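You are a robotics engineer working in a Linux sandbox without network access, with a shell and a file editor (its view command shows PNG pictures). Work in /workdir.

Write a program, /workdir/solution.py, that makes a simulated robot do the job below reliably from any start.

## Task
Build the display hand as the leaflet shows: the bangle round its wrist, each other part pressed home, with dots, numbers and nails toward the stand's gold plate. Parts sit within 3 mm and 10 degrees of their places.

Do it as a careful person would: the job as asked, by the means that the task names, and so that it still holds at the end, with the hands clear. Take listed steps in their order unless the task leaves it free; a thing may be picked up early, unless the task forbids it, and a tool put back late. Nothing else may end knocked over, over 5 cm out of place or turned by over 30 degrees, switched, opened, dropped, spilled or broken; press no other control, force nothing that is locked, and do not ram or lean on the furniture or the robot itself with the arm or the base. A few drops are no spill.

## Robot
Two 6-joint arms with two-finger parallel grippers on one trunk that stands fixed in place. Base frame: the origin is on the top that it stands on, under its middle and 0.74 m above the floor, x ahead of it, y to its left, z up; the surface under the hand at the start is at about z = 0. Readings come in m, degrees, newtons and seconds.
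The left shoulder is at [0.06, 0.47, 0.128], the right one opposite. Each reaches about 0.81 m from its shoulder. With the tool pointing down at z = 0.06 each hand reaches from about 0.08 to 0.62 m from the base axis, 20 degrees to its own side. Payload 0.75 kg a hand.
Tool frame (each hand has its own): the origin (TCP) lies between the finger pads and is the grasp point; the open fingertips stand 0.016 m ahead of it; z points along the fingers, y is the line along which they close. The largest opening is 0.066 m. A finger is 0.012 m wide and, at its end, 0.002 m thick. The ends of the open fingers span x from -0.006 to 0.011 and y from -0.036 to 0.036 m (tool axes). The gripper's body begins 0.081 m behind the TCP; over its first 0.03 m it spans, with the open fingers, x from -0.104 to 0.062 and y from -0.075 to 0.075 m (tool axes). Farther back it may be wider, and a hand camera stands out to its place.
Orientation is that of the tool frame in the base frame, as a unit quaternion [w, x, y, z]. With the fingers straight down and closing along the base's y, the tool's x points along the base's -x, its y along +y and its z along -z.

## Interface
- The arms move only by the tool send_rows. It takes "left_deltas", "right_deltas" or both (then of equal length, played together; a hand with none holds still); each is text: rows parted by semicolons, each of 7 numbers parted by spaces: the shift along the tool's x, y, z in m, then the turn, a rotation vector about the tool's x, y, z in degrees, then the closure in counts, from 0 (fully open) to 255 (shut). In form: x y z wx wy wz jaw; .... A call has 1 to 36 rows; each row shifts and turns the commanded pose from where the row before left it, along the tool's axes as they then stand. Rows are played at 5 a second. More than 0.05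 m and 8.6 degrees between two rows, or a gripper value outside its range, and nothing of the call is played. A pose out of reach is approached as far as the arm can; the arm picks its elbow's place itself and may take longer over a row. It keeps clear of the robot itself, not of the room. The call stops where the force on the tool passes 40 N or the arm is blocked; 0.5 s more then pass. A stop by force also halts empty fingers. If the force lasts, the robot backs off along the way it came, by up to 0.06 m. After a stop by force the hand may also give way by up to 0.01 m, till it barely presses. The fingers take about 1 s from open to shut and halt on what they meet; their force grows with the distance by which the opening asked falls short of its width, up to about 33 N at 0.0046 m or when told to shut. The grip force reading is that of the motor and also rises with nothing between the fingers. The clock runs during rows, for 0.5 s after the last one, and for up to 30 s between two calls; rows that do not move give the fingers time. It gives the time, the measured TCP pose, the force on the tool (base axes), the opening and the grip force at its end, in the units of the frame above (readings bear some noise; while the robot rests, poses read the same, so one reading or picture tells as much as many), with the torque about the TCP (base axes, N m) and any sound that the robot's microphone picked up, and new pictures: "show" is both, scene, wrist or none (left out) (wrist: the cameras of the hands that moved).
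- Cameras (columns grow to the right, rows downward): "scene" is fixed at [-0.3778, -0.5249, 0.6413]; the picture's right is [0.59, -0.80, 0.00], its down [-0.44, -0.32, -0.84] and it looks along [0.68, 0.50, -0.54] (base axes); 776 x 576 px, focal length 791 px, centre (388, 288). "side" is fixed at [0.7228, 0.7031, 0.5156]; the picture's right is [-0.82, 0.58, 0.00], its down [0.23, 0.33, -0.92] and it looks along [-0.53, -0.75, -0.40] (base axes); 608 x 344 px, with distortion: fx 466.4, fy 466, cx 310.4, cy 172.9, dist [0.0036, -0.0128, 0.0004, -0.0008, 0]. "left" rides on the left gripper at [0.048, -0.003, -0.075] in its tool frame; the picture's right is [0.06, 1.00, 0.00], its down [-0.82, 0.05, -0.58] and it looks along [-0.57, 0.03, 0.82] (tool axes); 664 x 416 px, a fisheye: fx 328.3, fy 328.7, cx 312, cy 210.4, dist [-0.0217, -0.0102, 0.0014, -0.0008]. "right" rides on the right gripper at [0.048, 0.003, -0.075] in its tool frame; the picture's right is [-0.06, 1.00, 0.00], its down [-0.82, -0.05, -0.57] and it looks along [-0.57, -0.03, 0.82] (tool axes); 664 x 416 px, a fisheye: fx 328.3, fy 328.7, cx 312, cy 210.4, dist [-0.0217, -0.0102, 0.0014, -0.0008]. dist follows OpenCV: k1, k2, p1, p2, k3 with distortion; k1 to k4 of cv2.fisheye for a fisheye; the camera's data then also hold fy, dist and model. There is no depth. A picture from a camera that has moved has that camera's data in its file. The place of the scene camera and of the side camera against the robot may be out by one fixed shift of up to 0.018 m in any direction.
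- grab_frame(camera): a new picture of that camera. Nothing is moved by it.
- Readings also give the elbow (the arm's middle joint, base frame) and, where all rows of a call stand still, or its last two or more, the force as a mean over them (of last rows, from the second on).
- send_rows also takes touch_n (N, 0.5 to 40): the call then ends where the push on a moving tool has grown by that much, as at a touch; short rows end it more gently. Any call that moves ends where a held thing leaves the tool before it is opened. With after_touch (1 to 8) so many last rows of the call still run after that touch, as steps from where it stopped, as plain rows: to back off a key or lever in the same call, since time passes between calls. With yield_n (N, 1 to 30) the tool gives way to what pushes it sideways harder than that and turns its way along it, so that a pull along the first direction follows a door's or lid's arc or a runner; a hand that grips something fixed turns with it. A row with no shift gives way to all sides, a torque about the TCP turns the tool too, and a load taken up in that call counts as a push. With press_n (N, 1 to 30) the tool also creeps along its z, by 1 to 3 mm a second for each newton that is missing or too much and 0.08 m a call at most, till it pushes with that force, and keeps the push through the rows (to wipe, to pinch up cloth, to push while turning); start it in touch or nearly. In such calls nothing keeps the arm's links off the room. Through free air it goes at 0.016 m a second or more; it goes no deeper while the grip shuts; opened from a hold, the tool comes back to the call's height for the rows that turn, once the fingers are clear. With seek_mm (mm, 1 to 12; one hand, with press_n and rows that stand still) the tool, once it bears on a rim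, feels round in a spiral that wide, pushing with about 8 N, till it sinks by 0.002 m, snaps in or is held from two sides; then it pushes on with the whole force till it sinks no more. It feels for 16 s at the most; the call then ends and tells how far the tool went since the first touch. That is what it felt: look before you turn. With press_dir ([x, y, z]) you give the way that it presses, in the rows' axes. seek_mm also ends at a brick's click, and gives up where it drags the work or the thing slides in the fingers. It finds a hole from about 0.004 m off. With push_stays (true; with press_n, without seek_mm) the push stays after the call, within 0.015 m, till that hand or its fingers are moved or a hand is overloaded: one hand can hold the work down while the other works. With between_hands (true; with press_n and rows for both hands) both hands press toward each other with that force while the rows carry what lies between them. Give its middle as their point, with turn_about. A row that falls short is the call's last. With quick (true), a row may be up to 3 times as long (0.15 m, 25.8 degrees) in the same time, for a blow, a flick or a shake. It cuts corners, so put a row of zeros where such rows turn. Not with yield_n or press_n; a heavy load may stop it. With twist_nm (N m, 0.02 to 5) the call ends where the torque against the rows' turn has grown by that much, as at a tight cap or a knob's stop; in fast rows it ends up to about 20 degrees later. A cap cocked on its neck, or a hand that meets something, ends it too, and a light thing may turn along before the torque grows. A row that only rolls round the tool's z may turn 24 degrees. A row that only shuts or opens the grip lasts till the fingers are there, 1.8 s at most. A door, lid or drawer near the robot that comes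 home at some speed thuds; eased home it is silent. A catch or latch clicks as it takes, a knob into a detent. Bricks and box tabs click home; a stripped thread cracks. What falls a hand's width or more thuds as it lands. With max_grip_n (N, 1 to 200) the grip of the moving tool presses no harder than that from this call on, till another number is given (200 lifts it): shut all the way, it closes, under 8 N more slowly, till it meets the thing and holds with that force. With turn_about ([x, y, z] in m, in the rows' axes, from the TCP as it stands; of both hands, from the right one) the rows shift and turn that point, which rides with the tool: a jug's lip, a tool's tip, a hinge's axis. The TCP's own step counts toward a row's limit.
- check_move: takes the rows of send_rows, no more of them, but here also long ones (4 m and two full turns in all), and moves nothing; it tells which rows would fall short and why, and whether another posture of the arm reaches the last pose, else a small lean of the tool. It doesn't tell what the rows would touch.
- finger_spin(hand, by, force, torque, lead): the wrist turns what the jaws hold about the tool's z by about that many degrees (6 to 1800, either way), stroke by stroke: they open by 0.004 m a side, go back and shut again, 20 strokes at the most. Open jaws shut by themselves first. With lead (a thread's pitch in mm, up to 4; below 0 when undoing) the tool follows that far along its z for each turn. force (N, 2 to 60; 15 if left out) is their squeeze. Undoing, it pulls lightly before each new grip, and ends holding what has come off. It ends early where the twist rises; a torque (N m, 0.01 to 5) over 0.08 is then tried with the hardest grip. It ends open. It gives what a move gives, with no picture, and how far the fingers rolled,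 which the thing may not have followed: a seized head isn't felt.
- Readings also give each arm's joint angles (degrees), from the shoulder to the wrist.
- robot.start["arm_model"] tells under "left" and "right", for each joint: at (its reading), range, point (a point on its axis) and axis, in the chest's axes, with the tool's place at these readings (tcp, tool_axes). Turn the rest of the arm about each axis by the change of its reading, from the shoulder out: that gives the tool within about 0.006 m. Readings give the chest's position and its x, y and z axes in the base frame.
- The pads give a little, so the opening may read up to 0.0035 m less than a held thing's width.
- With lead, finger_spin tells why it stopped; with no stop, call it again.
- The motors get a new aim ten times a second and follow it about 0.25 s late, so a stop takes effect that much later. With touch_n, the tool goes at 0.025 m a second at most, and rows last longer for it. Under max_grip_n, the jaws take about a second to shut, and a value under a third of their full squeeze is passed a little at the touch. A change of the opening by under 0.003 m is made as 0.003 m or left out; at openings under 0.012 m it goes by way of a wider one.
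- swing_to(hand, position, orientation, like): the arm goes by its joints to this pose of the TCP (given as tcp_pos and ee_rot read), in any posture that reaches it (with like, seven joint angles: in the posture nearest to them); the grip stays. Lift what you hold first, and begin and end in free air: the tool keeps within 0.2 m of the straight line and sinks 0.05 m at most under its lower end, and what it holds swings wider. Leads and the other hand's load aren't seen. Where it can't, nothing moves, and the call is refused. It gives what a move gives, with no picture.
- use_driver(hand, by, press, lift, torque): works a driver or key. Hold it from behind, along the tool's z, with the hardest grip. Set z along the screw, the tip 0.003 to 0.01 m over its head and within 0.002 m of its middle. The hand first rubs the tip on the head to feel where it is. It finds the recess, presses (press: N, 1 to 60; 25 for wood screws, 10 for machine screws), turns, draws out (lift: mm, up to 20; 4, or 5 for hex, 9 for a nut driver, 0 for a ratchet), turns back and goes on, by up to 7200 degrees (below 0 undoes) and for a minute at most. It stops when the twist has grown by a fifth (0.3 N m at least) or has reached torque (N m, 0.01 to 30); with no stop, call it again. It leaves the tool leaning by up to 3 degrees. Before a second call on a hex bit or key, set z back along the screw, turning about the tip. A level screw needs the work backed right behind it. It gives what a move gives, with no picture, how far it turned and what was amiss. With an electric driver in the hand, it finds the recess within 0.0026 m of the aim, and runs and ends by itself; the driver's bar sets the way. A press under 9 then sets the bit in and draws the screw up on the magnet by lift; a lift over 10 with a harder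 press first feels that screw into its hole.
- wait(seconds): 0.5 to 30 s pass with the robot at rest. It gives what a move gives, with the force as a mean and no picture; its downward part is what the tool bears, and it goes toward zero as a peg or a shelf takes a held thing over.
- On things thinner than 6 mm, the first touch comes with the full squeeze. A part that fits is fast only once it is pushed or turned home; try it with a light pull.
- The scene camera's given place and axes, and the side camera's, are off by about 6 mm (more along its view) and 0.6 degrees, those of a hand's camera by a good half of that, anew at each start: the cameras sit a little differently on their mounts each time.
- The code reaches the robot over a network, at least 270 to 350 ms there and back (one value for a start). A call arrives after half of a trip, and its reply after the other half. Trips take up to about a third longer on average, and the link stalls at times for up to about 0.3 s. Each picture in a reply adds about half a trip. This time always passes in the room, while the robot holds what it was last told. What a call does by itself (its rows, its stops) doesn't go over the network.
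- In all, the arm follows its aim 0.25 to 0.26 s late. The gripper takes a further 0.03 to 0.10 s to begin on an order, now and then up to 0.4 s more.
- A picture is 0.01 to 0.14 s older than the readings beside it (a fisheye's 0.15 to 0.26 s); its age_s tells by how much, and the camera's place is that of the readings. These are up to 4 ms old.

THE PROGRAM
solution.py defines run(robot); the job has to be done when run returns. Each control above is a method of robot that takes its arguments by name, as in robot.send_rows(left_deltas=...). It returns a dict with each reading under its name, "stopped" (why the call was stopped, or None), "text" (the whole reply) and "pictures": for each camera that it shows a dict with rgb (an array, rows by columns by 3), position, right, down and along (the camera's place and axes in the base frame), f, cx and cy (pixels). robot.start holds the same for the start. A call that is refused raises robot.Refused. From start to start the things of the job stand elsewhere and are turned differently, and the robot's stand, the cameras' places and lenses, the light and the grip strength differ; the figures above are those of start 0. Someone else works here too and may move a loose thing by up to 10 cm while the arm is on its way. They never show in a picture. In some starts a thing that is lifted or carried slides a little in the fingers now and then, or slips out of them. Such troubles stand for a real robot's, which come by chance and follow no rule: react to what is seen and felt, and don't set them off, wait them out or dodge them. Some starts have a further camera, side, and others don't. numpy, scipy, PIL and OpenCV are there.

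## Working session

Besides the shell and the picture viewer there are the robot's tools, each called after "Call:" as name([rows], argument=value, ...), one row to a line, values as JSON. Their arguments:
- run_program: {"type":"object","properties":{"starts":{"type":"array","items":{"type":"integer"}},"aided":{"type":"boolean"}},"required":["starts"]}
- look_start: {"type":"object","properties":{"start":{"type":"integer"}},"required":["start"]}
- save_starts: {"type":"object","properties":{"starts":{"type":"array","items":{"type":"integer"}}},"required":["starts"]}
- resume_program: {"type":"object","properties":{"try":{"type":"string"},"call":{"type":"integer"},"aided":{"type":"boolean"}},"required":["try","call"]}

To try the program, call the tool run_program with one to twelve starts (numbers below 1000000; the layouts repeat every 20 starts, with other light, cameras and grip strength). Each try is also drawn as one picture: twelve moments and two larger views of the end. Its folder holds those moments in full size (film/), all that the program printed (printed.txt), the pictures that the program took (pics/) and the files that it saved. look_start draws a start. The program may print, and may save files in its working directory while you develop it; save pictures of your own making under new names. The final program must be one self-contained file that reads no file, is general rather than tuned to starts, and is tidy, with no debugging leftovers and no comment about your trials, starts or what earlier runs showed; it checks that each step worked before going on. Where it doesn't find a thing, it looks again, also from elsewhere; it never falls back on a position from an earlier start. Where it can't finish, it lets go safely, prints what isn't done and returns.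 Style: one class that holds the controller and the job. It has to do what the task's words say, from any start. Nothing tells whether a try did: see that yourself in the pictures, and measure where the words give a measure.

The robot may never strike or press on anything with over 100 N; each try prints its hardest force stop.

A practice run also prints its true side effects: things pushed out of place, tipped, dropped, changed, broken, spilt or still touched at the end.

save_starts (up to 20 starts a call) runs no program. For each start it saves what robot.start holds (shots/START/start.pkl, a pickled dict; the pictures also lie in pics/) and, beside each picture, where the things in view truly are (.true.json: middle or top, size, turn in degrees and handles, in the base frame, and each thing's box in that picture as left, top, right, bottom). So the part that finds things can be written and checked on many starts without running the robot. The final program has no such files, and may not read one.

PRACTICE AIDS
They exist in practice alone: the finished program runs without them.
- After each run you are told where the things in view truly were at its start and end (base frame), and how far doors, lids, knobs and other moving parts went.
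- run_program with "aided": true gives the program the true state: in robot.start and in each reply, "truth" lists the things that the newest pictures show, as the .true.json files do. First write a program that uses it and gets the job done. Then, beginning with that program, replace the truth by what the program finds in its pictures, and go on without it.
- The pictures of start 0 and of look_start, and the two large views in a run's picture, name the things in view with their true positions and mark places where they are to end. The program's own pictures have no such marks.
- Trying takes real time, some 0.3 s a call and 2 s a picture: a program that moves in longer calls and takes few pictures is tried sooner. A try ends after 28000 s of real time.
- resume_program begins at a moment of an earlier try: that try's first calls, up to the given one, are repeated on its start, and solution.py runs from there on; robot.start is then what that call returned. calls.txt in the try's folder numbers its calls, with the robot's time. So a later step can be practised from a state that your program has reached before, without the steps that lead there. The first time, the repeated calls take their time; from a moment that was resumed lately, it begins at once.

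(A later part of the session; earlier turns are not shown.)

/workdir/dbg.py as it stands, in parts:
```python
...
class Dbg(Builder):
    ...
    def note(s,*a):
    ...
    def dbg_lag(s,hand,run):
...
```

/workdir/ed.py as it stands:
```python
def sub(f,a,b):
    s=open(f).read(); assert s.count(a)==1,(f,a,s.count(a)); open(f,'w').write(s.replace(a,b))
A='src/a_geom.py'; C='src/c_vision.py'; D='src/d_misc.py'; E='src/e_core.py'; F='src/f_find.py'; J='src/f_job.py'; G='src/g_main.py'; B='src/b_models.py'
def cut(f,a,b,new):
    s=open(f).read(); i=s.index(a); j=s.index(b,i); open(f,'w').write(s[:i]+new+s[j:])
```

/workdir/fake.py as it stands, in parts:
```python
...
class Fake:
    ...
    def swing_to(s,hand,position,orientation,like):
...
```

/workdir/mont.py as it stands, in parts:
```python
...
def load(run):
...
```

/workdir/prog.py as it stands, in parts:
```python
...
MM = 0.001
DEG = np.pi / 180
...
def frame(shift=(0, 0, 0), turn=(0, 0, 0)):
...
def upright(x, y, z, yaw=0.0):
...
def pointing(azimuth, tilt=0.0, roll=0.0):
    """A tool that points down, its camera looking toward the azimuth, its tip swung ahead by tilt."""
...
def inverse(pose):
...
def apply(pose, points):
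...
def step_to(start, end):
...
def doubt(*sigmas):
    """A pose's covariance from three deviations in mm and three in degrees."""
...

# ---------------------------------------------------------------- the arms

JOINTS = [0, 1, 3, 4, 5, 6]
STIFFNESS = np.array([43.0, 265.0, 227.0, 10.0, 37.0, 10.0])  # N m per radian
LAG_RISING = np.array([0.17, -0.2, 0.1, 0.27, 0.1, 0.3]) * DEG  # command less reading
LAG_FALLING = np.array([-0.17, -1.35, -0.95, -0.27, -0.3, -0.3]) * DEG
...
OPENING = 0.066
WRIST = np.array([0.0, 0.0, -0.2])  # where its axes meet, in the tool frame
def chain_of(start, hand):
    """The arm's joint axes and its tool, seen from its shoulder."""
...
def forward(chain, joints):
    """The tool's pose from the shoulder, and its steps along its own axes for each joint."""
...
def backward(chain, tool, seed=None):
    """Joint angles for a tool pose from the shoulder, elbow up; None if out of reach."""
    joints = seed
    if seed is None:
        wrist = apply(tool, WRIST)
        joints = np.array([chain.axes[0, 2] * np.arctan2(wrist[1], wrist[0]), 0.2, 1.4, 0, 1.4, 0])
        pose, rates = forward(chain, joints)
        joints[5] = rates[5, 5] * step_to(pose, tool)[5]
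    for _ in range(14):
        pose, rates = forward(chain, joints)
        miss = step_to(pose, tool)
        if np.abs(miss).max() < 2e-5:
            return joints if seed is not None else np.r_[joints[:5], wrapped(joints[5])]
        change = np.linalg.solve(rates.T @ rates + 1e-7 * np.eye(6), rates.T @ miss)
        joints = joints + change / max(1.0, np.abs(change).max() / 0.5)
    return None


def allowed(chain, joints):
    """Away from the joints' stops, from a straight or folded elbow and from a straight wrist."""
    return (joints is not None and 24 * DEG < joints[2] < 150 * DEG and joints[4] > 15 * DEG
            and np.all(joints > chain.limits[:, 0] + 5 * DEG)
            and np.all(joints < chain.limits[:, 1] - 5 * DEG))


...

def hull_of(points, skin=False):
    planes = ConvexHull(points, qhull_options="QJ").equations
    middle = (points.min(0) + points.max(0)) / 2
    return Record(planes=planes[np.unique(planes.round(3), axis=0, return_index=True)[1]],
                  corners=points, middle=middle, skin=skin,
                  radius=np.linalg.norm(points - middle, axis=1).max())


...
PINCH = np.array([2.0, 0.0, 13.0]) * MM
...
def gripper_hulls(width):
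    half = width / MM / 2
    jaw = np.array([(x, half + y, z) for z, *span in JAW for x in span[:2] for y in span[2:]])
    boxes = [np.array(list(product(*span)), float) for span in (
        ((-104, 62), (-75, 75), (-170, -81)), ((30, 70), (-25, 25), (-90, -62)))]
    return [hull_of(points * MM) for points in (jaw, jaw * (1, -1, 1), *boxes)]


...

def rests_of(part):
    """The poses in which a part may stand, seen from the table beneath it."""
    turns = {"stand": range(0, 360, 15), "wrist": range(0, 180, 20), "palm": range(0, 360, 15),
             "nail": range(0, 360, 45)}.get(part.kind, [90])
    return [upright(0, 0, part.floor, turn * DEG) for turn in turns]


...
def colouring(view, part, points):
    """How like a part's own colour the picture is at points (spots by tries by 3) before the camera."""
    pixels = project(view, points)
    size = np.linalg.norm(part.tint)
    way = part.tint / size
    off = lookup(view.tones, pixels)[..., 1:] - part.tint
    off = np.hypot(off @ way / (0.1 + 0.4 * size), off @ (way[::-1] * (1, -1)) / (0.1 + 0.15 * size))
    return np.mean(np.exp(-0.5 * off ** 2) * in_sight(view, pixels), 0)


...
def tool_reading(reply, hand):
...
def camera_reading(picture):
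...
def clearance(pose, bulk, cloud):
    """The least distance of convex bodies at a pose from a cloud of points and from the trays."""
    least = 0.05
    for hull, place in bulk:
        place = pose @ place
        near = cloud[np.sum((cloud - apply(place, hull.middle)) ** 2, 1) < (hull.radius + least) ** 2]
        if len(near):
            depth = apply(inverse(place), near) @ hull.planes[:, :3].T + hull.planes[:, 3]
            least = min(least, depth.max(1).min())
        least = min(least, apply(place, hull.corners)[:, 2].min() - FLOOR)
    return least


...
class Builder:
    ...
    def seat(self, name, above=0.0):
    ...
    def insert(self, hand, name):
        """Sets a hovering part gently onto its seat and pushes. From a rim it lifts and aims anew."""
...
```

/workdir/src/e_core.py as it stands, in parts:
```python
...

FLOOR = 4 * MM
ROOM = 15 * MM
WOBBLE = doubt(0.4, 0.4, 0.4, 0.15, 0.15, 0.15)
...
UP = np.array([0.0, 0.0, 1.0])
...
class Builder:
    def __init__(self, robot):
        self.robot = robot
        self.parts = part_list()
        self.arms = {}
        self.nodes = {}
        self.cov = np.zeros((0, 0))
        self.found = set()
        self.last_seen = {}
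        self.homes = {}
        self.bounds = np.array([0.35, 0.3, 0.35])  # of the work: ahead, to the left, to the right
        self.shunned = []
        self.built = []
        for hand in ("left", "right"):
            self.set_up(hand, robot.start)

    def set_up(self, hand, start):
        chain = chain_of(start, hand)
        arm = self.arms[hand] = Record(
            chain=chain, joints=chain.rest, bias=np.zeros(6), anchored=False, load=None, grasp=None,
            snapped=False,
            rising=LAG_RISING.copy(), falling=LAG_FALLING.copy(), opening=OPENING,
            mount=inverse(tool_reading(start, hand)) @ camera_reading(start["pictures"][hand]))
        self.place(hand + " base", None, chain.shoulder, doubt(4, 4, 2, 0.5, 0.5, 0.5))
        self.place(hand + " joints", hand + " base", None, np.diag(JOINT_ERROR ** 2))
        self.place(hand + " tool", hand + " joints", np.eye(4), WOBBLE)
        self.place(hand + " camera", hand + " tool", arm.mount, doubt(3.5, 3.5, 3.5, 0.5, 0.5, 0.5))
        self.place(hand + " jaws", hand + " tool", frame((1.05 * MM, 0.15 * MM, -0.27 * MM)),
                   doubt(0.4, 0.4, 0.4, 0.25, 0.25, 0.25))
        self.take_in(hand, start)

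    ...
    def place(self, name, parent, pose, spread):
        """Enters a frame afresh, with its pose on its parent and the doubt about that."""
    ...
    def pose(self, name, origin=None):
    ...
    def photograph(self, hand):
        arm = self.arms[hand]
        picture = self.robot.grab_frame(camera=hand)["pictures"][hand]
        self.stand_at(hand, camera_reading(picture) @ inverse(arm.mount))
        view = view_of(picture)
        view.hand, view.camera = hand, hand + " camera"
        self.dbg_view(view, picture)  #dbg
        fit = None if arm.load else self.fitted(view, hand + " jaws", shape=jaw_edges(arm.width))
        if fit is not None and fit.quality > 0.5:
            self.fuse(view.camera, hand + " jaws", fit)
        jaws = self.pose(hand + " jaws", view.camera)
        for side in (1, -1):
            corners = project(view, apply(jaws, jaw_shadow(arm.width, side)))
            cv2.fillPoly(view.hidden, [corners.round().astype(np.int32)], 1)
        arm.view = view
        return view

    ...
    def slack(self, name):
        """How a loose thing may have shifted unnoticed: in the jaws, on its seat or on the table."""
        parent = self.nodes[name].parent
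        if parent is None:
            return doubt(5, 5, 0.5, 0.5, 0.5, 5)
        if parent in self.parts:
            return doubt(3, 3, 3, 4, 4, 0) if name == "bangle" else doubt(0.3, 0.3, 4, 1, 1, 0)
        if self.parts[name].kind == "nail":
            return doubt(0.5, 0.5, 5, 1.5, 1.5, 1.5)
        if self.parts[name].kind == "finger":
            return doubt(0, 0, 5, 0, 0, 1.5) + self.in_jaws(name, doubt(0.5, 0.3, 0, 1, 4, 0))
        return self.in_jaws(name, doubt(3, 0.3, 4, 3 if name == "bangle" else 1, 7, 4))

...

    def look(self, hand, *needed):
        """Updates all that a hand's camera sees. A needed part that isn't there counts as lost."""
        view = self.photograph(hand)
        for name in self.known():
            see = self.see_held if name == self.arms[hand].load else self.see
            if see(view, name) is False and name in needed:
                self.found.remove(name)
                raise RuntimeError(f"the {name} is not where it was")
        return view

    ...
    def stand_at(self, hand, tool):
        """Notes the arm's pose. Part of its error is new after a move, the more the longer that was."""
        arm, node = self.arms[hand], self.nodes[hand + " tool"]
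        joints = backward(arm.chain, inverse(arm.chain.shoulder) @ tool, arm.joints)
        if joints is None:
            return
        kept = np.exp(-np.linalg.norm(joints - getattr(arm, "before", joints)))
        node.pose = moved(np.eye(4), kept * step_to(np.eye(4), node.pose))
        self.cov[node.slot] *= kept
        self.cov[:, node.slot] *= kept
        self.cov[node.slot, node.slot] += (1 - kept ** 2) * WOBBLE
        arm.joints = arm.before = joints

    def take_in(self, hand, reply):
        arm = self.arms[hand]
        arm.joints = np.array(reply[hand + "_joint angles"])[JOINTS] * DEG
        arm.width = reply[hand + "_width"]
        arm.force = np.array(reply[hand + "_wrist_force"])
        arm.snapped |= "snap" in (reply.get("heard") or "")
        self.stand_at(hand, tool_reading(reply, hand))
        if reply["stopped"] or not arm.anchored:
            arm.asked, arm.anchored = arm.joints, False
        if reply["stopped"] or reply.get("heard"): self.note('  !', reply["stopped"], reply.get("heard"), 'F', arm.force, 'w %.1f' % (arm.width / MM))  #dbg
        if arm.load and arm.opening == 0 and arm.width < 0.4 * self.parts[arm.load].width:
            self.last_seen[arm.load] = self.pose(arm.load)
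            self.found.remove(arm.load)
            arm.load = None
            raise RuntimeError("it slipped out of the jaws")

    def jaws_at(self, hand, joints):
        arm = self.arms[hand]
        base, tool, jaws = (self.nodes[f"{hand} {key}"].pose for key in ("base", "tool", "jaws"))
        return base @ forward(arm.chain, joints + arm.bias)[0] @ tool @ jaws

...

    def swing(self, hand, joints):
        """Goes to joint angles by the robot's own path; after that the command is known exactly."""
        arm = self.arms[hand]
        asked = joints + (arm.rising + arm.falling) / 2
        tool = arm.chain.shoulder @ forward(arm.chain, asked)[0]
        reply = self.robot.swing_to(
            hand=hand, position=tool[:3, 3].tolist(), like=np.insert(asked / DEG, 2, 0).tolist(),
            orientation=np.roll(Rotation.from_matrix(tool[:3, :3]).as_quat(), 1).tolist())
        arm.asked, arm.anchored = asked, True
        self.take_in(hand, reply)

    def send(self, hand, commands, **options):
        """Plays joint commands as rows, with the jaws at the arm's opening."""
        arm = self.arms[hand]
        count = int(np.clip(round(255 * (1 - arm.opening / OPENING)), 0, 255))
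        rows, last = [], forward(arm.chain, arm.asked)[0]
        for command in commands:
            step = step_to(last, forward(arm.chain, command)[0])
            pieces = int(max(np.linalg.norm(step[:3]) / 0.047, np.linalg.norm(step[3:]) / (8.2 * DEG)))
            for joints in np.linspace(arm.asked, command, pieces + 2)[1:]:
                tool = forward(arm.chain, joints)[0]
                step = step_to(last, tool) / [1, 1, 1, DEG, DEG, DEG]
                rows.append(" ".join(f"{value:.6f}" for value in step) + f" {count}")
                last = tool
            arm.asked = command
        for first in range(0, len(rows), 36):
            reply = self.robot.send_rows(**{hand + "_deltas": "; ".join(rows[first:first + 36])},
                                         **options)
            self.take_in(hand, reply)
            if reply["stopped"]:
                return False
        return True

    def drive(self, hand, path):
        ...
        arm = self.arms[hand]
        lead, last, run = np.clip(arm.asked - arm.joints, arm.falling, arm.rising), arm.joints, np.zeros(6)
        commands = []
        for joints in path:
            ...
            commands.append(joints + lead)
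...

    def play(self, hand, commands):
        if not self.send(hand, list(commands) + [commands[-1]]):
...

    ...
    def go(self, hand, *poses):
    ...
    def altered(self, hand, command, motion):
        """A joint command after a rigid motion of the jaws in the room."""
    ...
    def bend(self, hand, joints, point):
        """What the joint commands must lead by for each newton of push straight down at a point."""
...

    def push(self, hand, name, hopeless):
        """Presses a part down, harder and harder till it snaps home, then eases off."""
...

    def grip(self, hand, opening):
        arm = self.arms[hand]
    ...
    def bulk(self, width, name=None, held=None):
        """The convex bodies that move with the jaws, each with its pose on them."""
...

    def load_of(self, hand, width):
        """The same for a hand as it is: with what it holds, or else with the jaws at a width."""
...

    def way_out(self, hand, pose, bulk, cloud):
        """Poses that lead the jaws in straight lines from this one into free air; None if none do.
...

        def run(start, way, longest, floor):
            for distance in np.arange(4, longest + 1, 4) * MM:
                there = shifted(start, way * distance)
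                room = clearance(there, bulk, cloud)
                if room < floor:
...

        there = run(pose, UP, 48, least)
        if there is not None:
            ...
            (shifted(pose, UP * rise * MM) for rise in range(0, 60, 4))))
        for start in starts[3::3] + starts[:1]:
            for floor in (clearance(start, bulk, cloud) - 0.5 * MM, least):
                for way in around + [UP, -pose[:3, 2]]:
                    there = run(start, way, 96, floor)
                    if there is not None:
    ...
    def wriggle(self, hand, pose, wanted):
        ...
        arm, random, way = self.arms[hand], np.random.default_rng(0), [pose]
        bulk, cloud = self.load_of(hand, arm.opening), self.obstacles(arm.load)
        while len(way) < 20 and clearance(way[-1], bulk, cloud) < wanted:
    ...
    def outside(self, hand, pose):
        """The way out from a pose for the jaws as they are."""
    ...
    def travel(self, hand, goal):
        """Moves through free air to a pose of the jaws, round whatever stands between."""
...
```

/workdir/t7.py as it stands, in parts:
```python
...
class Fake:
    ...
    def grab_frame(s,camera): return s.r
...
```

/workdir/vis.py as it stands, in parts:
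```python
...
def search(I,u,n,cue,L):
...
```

```bash
cd /workdir && rm -rf src_old && cp -r src src_old && cp dbg.py dbg017.py && cat > e5.py <<'E'
from ed import *
import re
# ---- models
sub(B,'[43.0, 265.0, 227.0, 10.0, 37.0, 10.0]','[43.0, 265.0, 227.0, 14.0, 60.0, 10.0]') if '[43.0' in open(B).read() else sub(A,'[43.0, 265.0, 227.0, 10.0, 37.0, 10.0]','[43.0, 265.0, 227.0, 14.0, 60.0, 10.0]')
sub(A,'''def allowed(chain''','''def heft(chain, joints):
    """How each joint's lag compares with its usual one: the shoulder's grows with the arm's reach."""
    reach = np.hypot(*apply(forward(chain, joints)[0], 0.6 * WRIST)[:2])
    return np.array([1, max(reach - 0.065, 0.1) / 0.3, 1, 1, 1, 1])


def allowed(chain''')
sub(A,'''        wrist = apply(tool, WRIST)
''','''        wrist = apply(tool, WRIST)
        if np.linalg.norm(wrist) > np.linalg.norm(chain.points[[1, 4]] - chain.points[2], axis=1).sum() + 0.03:
            return None
''')
sub(A,'''

# ---------------------------------------------------------------- the arms''','''

def levelled(pose, spread):
    """A doubt given along the room's axes, as one along a pose's own."""
    turn = np.kron(np.eye(2), pose[:3, :3])
    return turn.T @ spread @ turn


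def stands(pose):
    return pose[2, 2] > 0.7


# ---------------------------------------------------------------- the arms''')
for f in (A,B):
    s=open(f).read()
    s=s.replace('def hull_of(points, skin=False):','def hull_of(points, skin=False, floor=0.0):').replace('middle=middle, skin=skin,','middle=middle, skin=skin, floor=floor,')
    s=s.replace('''    return [hull_of(points * MM) for points in (jaw, jaw * (1, -1, 1), *boxes)]''','''    return ([hull_of(points * MM) for points in (jaw, jaw * (1, -1, 1))]
            + [hull_of(points * MM, floor=12 * MM) for points in boxes])''')
    open(f,'w').write(s)
s=open(B).read(); i=s.index('def rests_of')
open(B,'w').write(s[:i]+'''def rests_of(part, fallen):
    """The poses in which a part may stand, or lie if it has fallen, seen from the table beneath it."""
    turns = {"stand": range(0, 360, 15), "wrist": range(0, 180, 20), "palm": range(0, 360, 15),
             "nail": range(0, 360, 45)}.get(part.kind, [90])
    heights = (2 * MM, 16 * MM, 55 * MM) if fallen and part.kind == "bangle" else [part.floor]
    rests = [upright(0, 0, height, turn * DEG) for height, turn in product(heights, turns)]
    if fallen and part.kind in ("wrist", "nail"):
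        height, rolls = (23 * MM, [0]) if part.kind == "wrist" else (part.width / 2 + 2 * MM, (0, 70, -70, 180))
        rests += [upright(0, 0, height, turn * DEG) @ frame(turn=(np.pi / 2, 0, 0)) @ upright(0, 0, 0, roll * DEG)
                  for turn, roll in product(range(0, 360, 20), rolls)]
    return rests


def grasps_of(part, pose):
    """How the jaws may hold a part that is at a pose: how awkward that is, their pose on it, their width."""
    if not stands(pose):
        pinch, width = (48 * MM, 20.3 * MM) if part.kind == "wrist" else (8 * MM, part.width)
        above = np.arctan2(pose[2, 1], pose[2, 0])
        for tilt in (56, 61, -48, -53):
            way = pointing(above + np.pi * (tilt > 0), tilt * DEG)
            yield abs(tilt) / 30, frame((0, 0, pinch)) @ way @ frame(-PINCH), width
        return
    azimuths = range(0, 360, 15) if part.kind in ("finger", "nail") else (0, 180)
    rolls = (0, -7, 7) if part.kind == "palm" else (0,)
    for pinch, azimuth, tilt, roll in product(part.pinches, azimuths, (0, 6, 12, 19, 26, 34), rolls):
        awkward = ((tilt - 4) / 16) ** 2 + abs(roll) / 3 + (pinch[2] - part.pinches[0, 2]) / (5 * MM)
        if part.kind == "bangle":
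            roll = -20 * np.sign(pinch[1]) * np.cos(azimuth * DEG)
        way = pointing(azimuth * DEG, tilt * DEG, roll * DEG)
        yield awkward, frame(pinch) @ way @ frame(-PINCH), part.width


''')
sub(C,'''    off = np.hypot(off @ way / (0.1 + 0.4 * size), off @ (way[::-1] * (1, -1)) / (0.1 + 0.15 * size))
''','''    cast = 0.22 if part.kind == "stand" else 0.1  # its gloss takes on the light's colour
    off = np.hypot(off @ way / (cast + 0.4 * size), off @ (way[::-1] * (1, -1)) / (cast + 0.15 * size))
''')
sub(D,'''from a cloud of points and from the trays."""''','''from a cloud of points. Their height counts by
    half, as the trays' rims are not among the points."""''')
sub(D,'apply(place, hull.corners)[:, 2].min() - FLOOR)','(apply(place, hull.corners)[:, 2].min() - hull.floor) / 2)')
# ---- core: one arm is at work at a time
s=open(E).read()
geo='jaws_at|joints_for|reaches|way_out|bend'
s=re.sub(r'def (%s)\(self, hand'%geo,r'def \1(self, arm',s)
def fix(m):
    b=m.group(0); name=m.group(1)
    if re.fullmatch(geo,name):
        b=b.replace('        arm = self.arms[hand]\n','').replace('self.arms[hand]','arm').replace('(hand,','(arm,').replace('{hand}','{arm.hand}').replace('hand + " base"','arm.hand + " base"')
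        return b
    if name in('set_up','__init__'): return b
    b=b.replace('self.arms[hand]','self.arm'); a='arm' if re.search(r'\n        arm(,| =)',b) else 'self.arm'
    b=re.sub(r'self\.(%s)\(hand,'%geo,r'self.\1(%s,'%a,b)
    b=b.replace('hand + " jaws"',a+'.jaws').replace('hand + " camera"',a+'.camera').replace('(self, hand','(self').replace('(hand, ','(').replace('(hand)','()')
    return b.replace('self.arm.load','self.load').replace('arm.load','self.load').replace('arm.snapped','self.snapped')
s=re.sub(r'    def (\w+)\(self.*?(?=\n    def |\Z)',fix,s,flags=re.S)
open(E,'w').write(s)
sub(E,'FLOOR = 4 * MM\n','')
cut(E,'        self.found = set()','        self.place(hand + " base"','''        self.found = set()
        self.last_seen = {}
        self.homes = {}  # where the parts were first found
        self.strayed = {}  # where parts were when they got lost
        self.bounds = np.array([0.35, 0.3, 0.35])  # of the work: ahead, to the left, to the right
        self.shunned = []  # poses of the jaws that have led to nothing
        self.misses = []  # places where the jaws have shut on nothing
        self.built = []
        self.move = self.load = None
        self.snapped = False
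        for hand in ("left", "right"):
            self.set_up(hand, robot.start)

    def set_up(self, hand, start):
        chain = chain_of(start, hand)
        arm = self.arm = self.arms[hand] = Record(
            hand=hand, side=1 if hand == "left" else -1, jaws=hand + " jaws", camera=hand + " camera",
            chain=chain, joints=chain.rest, before=chain.rest, bias=np.zeros(6), anchored=False,
            rising=LAG_RISING.copy(), falling=LAG_FALLING.copy(), opening=OPENING,
            mount=inverse(tool_reading(start, hand)) @ camera_reading(start["pictures"][hand]))
''')
sub(E,'self.place(hand + " camera",','self.place(arm.camera,'); sub(E,'self.place(hand + " jaws",','self.place(arm.jaws,'); sub(E,'self.take_in(hand, start)','self.take_in(start)')
sub(E,'grab_frame(camera=hand)["pictures"][hand]','grab_frame(camera=arm.hand)["pictures"][arm.hand]')
sub(E,'view.hand, view.camera = hand, arm.camera','view.camera = arm.camera')
sub(E,'return doubt(5, 5, 0.5, 0.5, 0.5, 5)','return levelled(self.pose(name), doubt(5, 5, 0.5, 0.5, 0.5, 5))')
cut(E,'    def look(self','    # ----','''    def look(self, needed=None):
        """Updates all that the hand's camera sees, and returns the parts that fail to show."""
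        view = self.photograph()
        absent = [name for name in self.known()
                  if (self.see_held if name == self.load else self.see)(view, name) is False]
        if needed in absent:
            self.lose(needed)
            self.found -= {name for name in absent if self.nodes[name].parent is None}
            raise RuntimeError(f"the {needed} is not where it was")
        return absent

    def lose(self, name):
        self.last_seen[name] = self.strayed[name] = self.pose(name)
        self.found.discard(name)
        if name == self.load:
            self.load = None

''')
sub(E,'self.nodes[hand + " tool"]','self.nodes[self.arm.hand + " tool"]'); sub(E,'getattr(arm, "before", joints)','arm.before')
cut(E,'    def take_in(','    def jaws_at','''    def take_in(self, reply):
        arm = self.arm
        arm.joints = np.array(reply[arm.hand + "_joint angles"])[JOINTS] * DEG
        arm.width = reply[arm.hand + "_width"]
        arm.force = np.array(reply[arm.hand + "_wrist_force"])
        self.snapped |= "snap" in (reply.get("heard") or "")
        self.stand_at(tool_reading(reply, arm.hand))
        if reply["stopped"] or not arm.anchored:
            arm.asked, arm.anchored = arm.joints, False
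        if reply["stopped"] or reply.get("heard"): self.note('  !', (reply["stopped"] or '')[:90], reply.get("heard"), 'F', arm.force, 'w %.1f' % (arm.width / MM))  #dbg
        if self.load and arm.width < 0.4 * self.move.width:
            self.lose(self.load)
            raise RuntimeError("it slipped out of the jaws")

''')
cut(E,'    def swing(','    def send(','''    def anchor(self, asked):
        """Gives a joint command outright. Rows only add to it, and their small errors add up too."""
        arm = self.arm
        tool = arm.chain.shoulder @ forward(arm.chain, asked)[0]
        reply = self.robot.swing_to(
            hand=arm.hand, position=tool[:3, 3].tolist(), like=np.insert(asked / DEG, 2, 0).tolist(),
            orientation=np.roll(Rotation.from_matrix(tool[:3, :3]).as_quat(), 1).tolist())
        arm.asked, arm.anchored = asked, True
        self.take_in(reply)

    def relaxed(self):
        """The command that just holds the arm where it is."""
        arm = self.arm
        return arm.joints + heft(arm.chain, arm.joints) * (arm.rising + arm.falling) / 2

''')
sub(E,'{hand + "_deltas"','{arm.hand + "_deltas"')
cut(E,'        lead, last, run = np.clip','    def play(','''        lead = np.clip((arm.asked - arm.joints) / heft(arm.chain, arm.joints), arm.falling, arm.rising)
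        last, run, commands = arm.joints, np.zeros(6), []
        for joints in path:
            step = (joints - last) * (np.abs(joints - last) > 0.015 * DEG)
            last, run = last + step, run * (run * step >= 0) + step
            lead = np.select([run > 0, run < 0], [arm.rising, arm.falling], lead)
            commands.append(joints + lead * heft(arm.chain, joints))
        self.play(commands)
        self.dbg_lag(run)  #dbg
        lag = (arm.asked - arm.joints) / heft(arm.chain, arm.joints)
        for known, side in ((arm.rising, 1), (arm.falling, -1)) if arm.anchored else ():
            known += (side * run > 2 * DEG) * 0.3 * np.clip(lag - known, -0.6 * DEG, 0.6 * DEG)

''')
cut(E,'    def push(','    def grip(','''    def push(self, name, goal, hopeless):
        """Presses a part down, harder and harder till it snaps home, then eases off. Pushed aslant it
        would jam, so the wrist leans against any drift of the jaws."""
        arm, force = self.arm, 0
        aim = apply(self.pose(arm.jaws), PINCH) + (goal - self.pose(name))[:3, 3] / 2
        for count in range(15):
            wrist, pinch = apply(self.pose(arm.jaws), [WRIST, PINCH])
            lever, miss = pinch - wrist, (aim - pinch) * (1, 1, 0)
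            if self.snapped or force > 40 or np.linalg.norm(miss) > 4 * MM or count and hopeless():
                break
            more = 4.5 * (np.linalg.norm(miss) < 1.3 * MM)
            force += more
            command = self.altered(arm.asked, frame(wrist, np.cross(lever, miss) / (lever @ lever))
                                   @ frame(-wrist)) + more * self.bend(arm, arm.joints, pinch)
            if not self.send([(arm.asked + command) / 2, command, command]):
                break
            self.note('  push', step_to(self.seat(name), self.pose(name)) / U, 'F', arm.force, 'w %.1f' % (arm.width / MM), force, 'off %.1f' % (np.hypot(*(aim - apply(self.pose(arm.jaws), PINCH))[:2]) / MM))  #dbg
        if arm.anchored:
            self.play(np.linspace(arm.asked, self.relaxed(), 4)[1:])

''')
cut(E,'    def load_of(','    def way_out','''    def load_of(self, width):
        """The same for the hand as it is: with what it holds, or else with the jaws at a width."""
        if self.load is None:
            return self.bulk(width)
        return self.bulk(self.move.width, self.load, self.pose(self.load, self.arm.jaws))

''')
sub(E,'def run(start, way, longest, floor):','def run(start, way, longest, floor, points):'); sub(E,'room = clearance(there, bulk, cloud)','room = clearance(there, bulk, points)')
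sub(E,'run(pose, UP, 48, least)','run(pose, UP, 52, least, cloud)')
sub(E,'''        for start in starts[3::3] + starts[:1]:
            for floor in (clearance(start, bulk, cloud) - 0.5 * MM, least):''','''        taller = np.r_[cloud, cloud + UP * 4 * MM]  # going sideways, the arm may sag
        for start in starts[3::3] + starts[:1]:
            for floor in (max(clearance(start, bulk, taller) - 0.5 * MM, least), least):''')
sub(E,'run(start, way, 96, floor)','run(start, way, 96, floor, taller)')
sub(E,'self.swing(arm.joints)','self.anchor(self.relaxed())')
s=open(E).read()
open(E,'w').write(s.rstrip('\n')+'''
        self.anchor(arm.asked)

    def withdraw(self):
        self.go(*self.outside(self.pose(self.arm.jaws)))

    def park(self):
        self.travel(frame((0.25, 0.31 * self.arm.side, 0.22)) @ pointing(-30 * self.arm.side * DEG))

    def use(self, arm):
        """Lets an arm work, once the other one is out of its way."""
        if arm is not self.arm:
            self.park()
            self.arm = arm
''')
E
python3 e5.py && grep -n '\bhand\b' src/e_core.py | cut -c1-140; python3 - <<'E'
import pickle,sys; sys.path.insert(0,'/workdir')
from prog import *
S=pickle.load(open('/workdir/shots/0/start.pkl','rb')); c=chain_of(S,'right'); print(c.points.round(3),(c.limits/DEG).round(), apply(inverse(c.tool),c.points[4]))
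E
```

```text
36:        for hand in ("left", "right"):
37:            self.set_up(hand, robot.start)
39:    def set_up(self, hand, start):
40:        chain = chain_of(start, hand)
41:        arm = self.arm = self.arms[hand] = Record(
42:            hand=hand, side=1 if hand == "left" else -1, jaws=hand + " jaws", camera=hand + " camera",
45:            mount=inverse(tool_reading(start, hand)) @ camera_reading(start["pictures"][hand]))
46:        self.place(hand + " base", None, chain.shoulder, doubt(4, 4, 2, 0.5, 0.5, 0.5))
47:        self.place(hand + " joints", hand + " base", None, np.diag(JOINT_ERROR ** 2))
48:        self.place(hand + " tool", hand + " joints", np.eye(4), WOBBLE)
49:        self.place(arm.camera, hand + " tool", arm.mount, doubt(3.5, 3.5, 3.5, 0.5, 0.5, 0.5))
50:        self.place(arm.jaws, hand + " tool", frame((1.05 * MM, 0.15 * MM, -0.27 * MM)),
134:        picture = self.robot.grab_frame(camera=arm.hand)["pictures"][arm.hand]
210:        """Updates all that the hand's camera sees, and returns the parts that fail to show."""
230:        arm, node = self.arm, self.nodes[self.arm.hand + " tool"]
243:        arm.joints = np.array(reply[arm.hand + "_joint angles"])[JOINTS] * DEG
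244:        arm.width = reply[arm.hand + "_width"]
245:        arm.force = np.array(reply[arm.hand + "_wrist_force"])
247:        self.stand_at(tool_reading(reply, arm.hand))
256:        base, tool, jaws = (self.nodes[f"{arm.hand} {key}"].pose for key in ("base", "tool", "jaws"))
261:        base, tool, jaws = (self.nodes[f"{arm.hand} {key}"].pose for key in ("base", "tool", "jaws"))
275:            hand=arm.hand, position=tool[:3, 3].tolist(), like=np.insert(asked / DEG, 2, 0).tolist(),
300:            reply = self.robot.send_rows(**{arm.hand + "_deltas": "; ".join(rows[first:first + 36])},
326:            raise RuntimeError("the hand met something")
394:        tool = self.nodes[arm.hand + " base"].pose @ tool
453:        """The same for the hand as it is: with what it holds, or else with the jaws at a width."""
[[ 0.     0.    -0.048]
 [ 0.     0.     0.   ]
 [-0.036 -0.017  0.303]
 [ 0.144  0.069  0.313]
 [ 0.234  0.111  0.318]
 [ 0.233  0.111  0.214]] [[-175.  175.]
 [-104.   70.]
 [   2.  178.]
 [-175.  175.]
 [-105.  126.]
 [-175.  175.]] [-8.35945184e-05  8.89644292e-07 -1.99717007e-01]
```

```bash
cd /workdir && wc -l src/*.py src_old/*.py dbg.py fake.py && cat make.sh && cat src/a_geom.py
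```

```text
   174 src/a_geom.py
   242 src/b_models.py
   248 src/c_vision.py
    25 src/d_misc.py
   571 src/e_core.py
   138 src/f_find.py
   243 src/f_job.py
    61 src/g_main.py
   156 src_old/a_geom.py
   229 src_old/b_models.py
   247 src_old/c_vision.py
    24 src_old/d_misc.py
   541 src_old/e_core.py
   138 src_old/f_find.py
   243 src_old/f_job.py
    61 src_old/g_main.py
    70 dbg.py
    47 fake.py
  3458 total
cd /workdir && cat src/*.py > prog.py
"""Builds the display hand: wrist, bangle and palm with the left arm, fingers and nails with the right.

The outlines of the parts and of the jaws are matched in the hand cameras' pictures. One Kalman
filter holds where every part is and how each arm's readings differ from where it truly stands.
"""
from itertools import combinations, product, takewhile
from types import SimpleNamespace as Record

import cv2
import numpy as np
from scipy.ndimage import gaussian_filter1d, uniform_filter1d
from scipy.optimize import linear_sum_assignment
from scipy.spatial import ConvexHull
from scipy.spatial.transform import Rotation

MM = 0.001
DEG = np.pi / 180


# ---------------------------------------------------------------- rigid motions

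def frame(shift=(0, 0, 0), turn=(0, 0, 0)):
    pose = np.eye(4)
    pose[:3, :3] = cv2.Rodrigues(np.array(turn, float))[0]
    pose[:3, 3] = shift
    return pose


def from_axes(axes, position):
    return frame(position, Rotation.from_matrix(np.array(axes).T).as_rotvec())


def upright(x, y, z, yaw=0.0):
    return frame((x, y, z), (0, 0, yaw))


def pointing(azimuth, tilt=0.0, roll=0.0):
    """A tool that points down, its camera looking toward the azimuth, its tip swung ahead by tilt."""
    return (frame(turn=(0, 0, azimuth)) @ frame(turn=(roll, 0, 0))
            @ frame(turn=(0, np.pi - tilt, 0)))


def inverse(pose):
    back = np.eye(4)
    back[:3, :3] = pose[:3, :3].T
    back[:3, 3] = -pose[:3, :3].T @ pose[:3, 3]
    return back


def apply(pose, points):
    return np.asarray(points) @ pose[:3, :3].T + pose[:3, 3]


def moved(pose, step):
    """The pose after a shift and a turn along its own axes."""
    return pose @ frame(step[:3], step[3:])


def step_to(start, end):
    between = inverse(start) @ end
    return np.r_[between[:3, 3], cv2.Rodrigues(between[:3, :3])[0].ravel()]


def shifted(pose, shift):
    return frame(shift) @ pose


def adjoint(pose):
    turn, (x, y, z) = pose[:3, :3], pose[:3, 3]
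    result = np.zeros((6, 6))
    result[:3, :3] = result[3:, 3:] = turn
    result[:3, 3:] = np.array([[0, -z, y], [z, 0, -x], [-y, x, 0]]) @ turn
    return result


def yaw_of(pose):
    return np.arctan2(pose[1, 0], pose[0, 0])


def wrapped(angle, period=2 * np.pi):
    return (angle + period / 2) % period - period / 2


def unit(vectors):
    return vectors / np.maximum(np.linalg.norm(vectors, axis=-1, keepdims=True), 1e-12)


def doubt(*sigmas):
    """A pose's covariance from three deviations in mm and three in degrees."""
    return np.diag(np.square(np.array(sigmas) * ([MM] * 3 + [DEG] * 3)))


def levelled(pose, spread):
    """A doubt given along the room's axes, as one along a pose's own."""
    turn = np.kron(np.eye(2), pose[:3, :3])
    return turn.T @ spread @ turn


def stands(pose):
    return pose[2, 2] > 0.7


# ---------------------------------------------------------------- the arms

JOINTS = [0, 1, 3, 4, 5, 6]
STIFFNESS = np.array([43.0, 265.0, 227.0, 14.0, 60.0, 10.0])  # N m per radian
LAG_RISING = np.array([0.17, -0.2, 0.1, 0.27, 0.1, 0.3]) * DEG  # command less reading
LAG_FALLING = np.array([-0.17, -1.35, -0.95, -0.27, -0.3, -0.3]) * DEG
JOINT_ERROR = np.array([1.0, 0.7, 0.7, 3.0, 2.5, 3.0]) * DEG  # of the readings
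OPENING = 0.066
WRIST = np.array([0.0, 0.0, -0.2])  # where its axes meet, in the tool frame


def chain_of(start, hand):
    """The arm's joint axes and its tool, seen from its shoulder."""
    model = start["arm_model"][hand]
    chest = from_axes(start["chest axes"], start["chest position"])
    points = apply(chest, np.array(model["point"])[JOINTS])
    shoulder = frame(points[1])
    return Record(
        shoulder=shoulder, points=points - points[1],
        axes=unit(np.array(model["axis"])[JOINTS] @ chest[:3, :3].T),
        rest=np.array(model["at"])[JOINTS] * DEG, limits=np.array(model["range"])[JOINTS] * DEG,
        tool=inverse(shoulder) @ chest @ from_axes(model["tool_axes"], model["tcp"]))


def forward(chain, joints):
    """The tool's pose from the shoulder, and its steps along its own axes for each joint."""
    link = np.eye(4)
    points, axes = [], []
    for point, axis, angle in zip(chain.points, chain.axes, joints - chain.rest):
        points.append(apply(link, point))
        axes.append(link[:3, :3] @ axis)
        hinge = frame(turn=axis * angle)
        hinge[:3, 3] = point - hinge[:3, :3] @ point
        link = link @ hinge
    tool = link @ chain.tool
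    rates = np.cross(axes, tool[:3, 3] - np.array(points))
    return tool, np.r_[(rates @ tool[:3, :3]).T, (np.array(axes) @ tool[:3, :3]).T]


def backward(chain, tool, seed=None):
    """Joint angles for a tool pose from the shoulder, elbow up; None if out of reach."""
    joints = seed
    if seed is None:
        wrist = apply(tool, WRIST)
        if np.linalg.norm(wrist) > np.linalg.norm(chain.points[[1, 4]] - chain.points[2], axis=1).sum() + 0.03:
            return None
        joints = np.array([chain.axes[0, 2] * np.arctan2(wrist[1], wrist[0]), 0.2, 1.4, 0, 1.4, 0])
        pose, rates = forward(chain, joints)
        joints[5] = rates[5, 5] * step_to(pose, tool)[5]
    for _ in range(14):
        pose, rates = forward(chain, joints)
        miss = step_to(pose, tool)
        if np.abs(miss).max() < 2e-5:
            return joints if seed is not None else np.r_[joints[:5], wrapped(joints[5])]
        change = np.linalg.solve(rates.T @ rates + 1e-7 * np.eye(6), rates.T @ miss)
        joints = joints + change / max(1.0, np.abs(change).max() / 0.5)
    return None


def heft(chain, joints):
    """How each joint's lag compares with its usual one: the shoulder's grows with the arm's reach."""
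    reach = np.hypot(*apply(forward(chain, joints)[0], 0.6 * WRIST)[:2])
    return np.array([1, max(reach - 0.065, 0.1) / 0.3, 1, 1, 1, 1])


def allowed(chain, joints):
    """Away from the joints' stops, from a straight or folded elbow and from a straight wrist."""
    return (joints is not None and 24 * DEG < joints[2] < 150 * DEG and joints[4] > 15 * DEG
            and np.all(joints > chain.limits[:, 0] + 5 * DEG)
            and np.all(joints < chain.limits[:, 1] - 5 * DEG))
```

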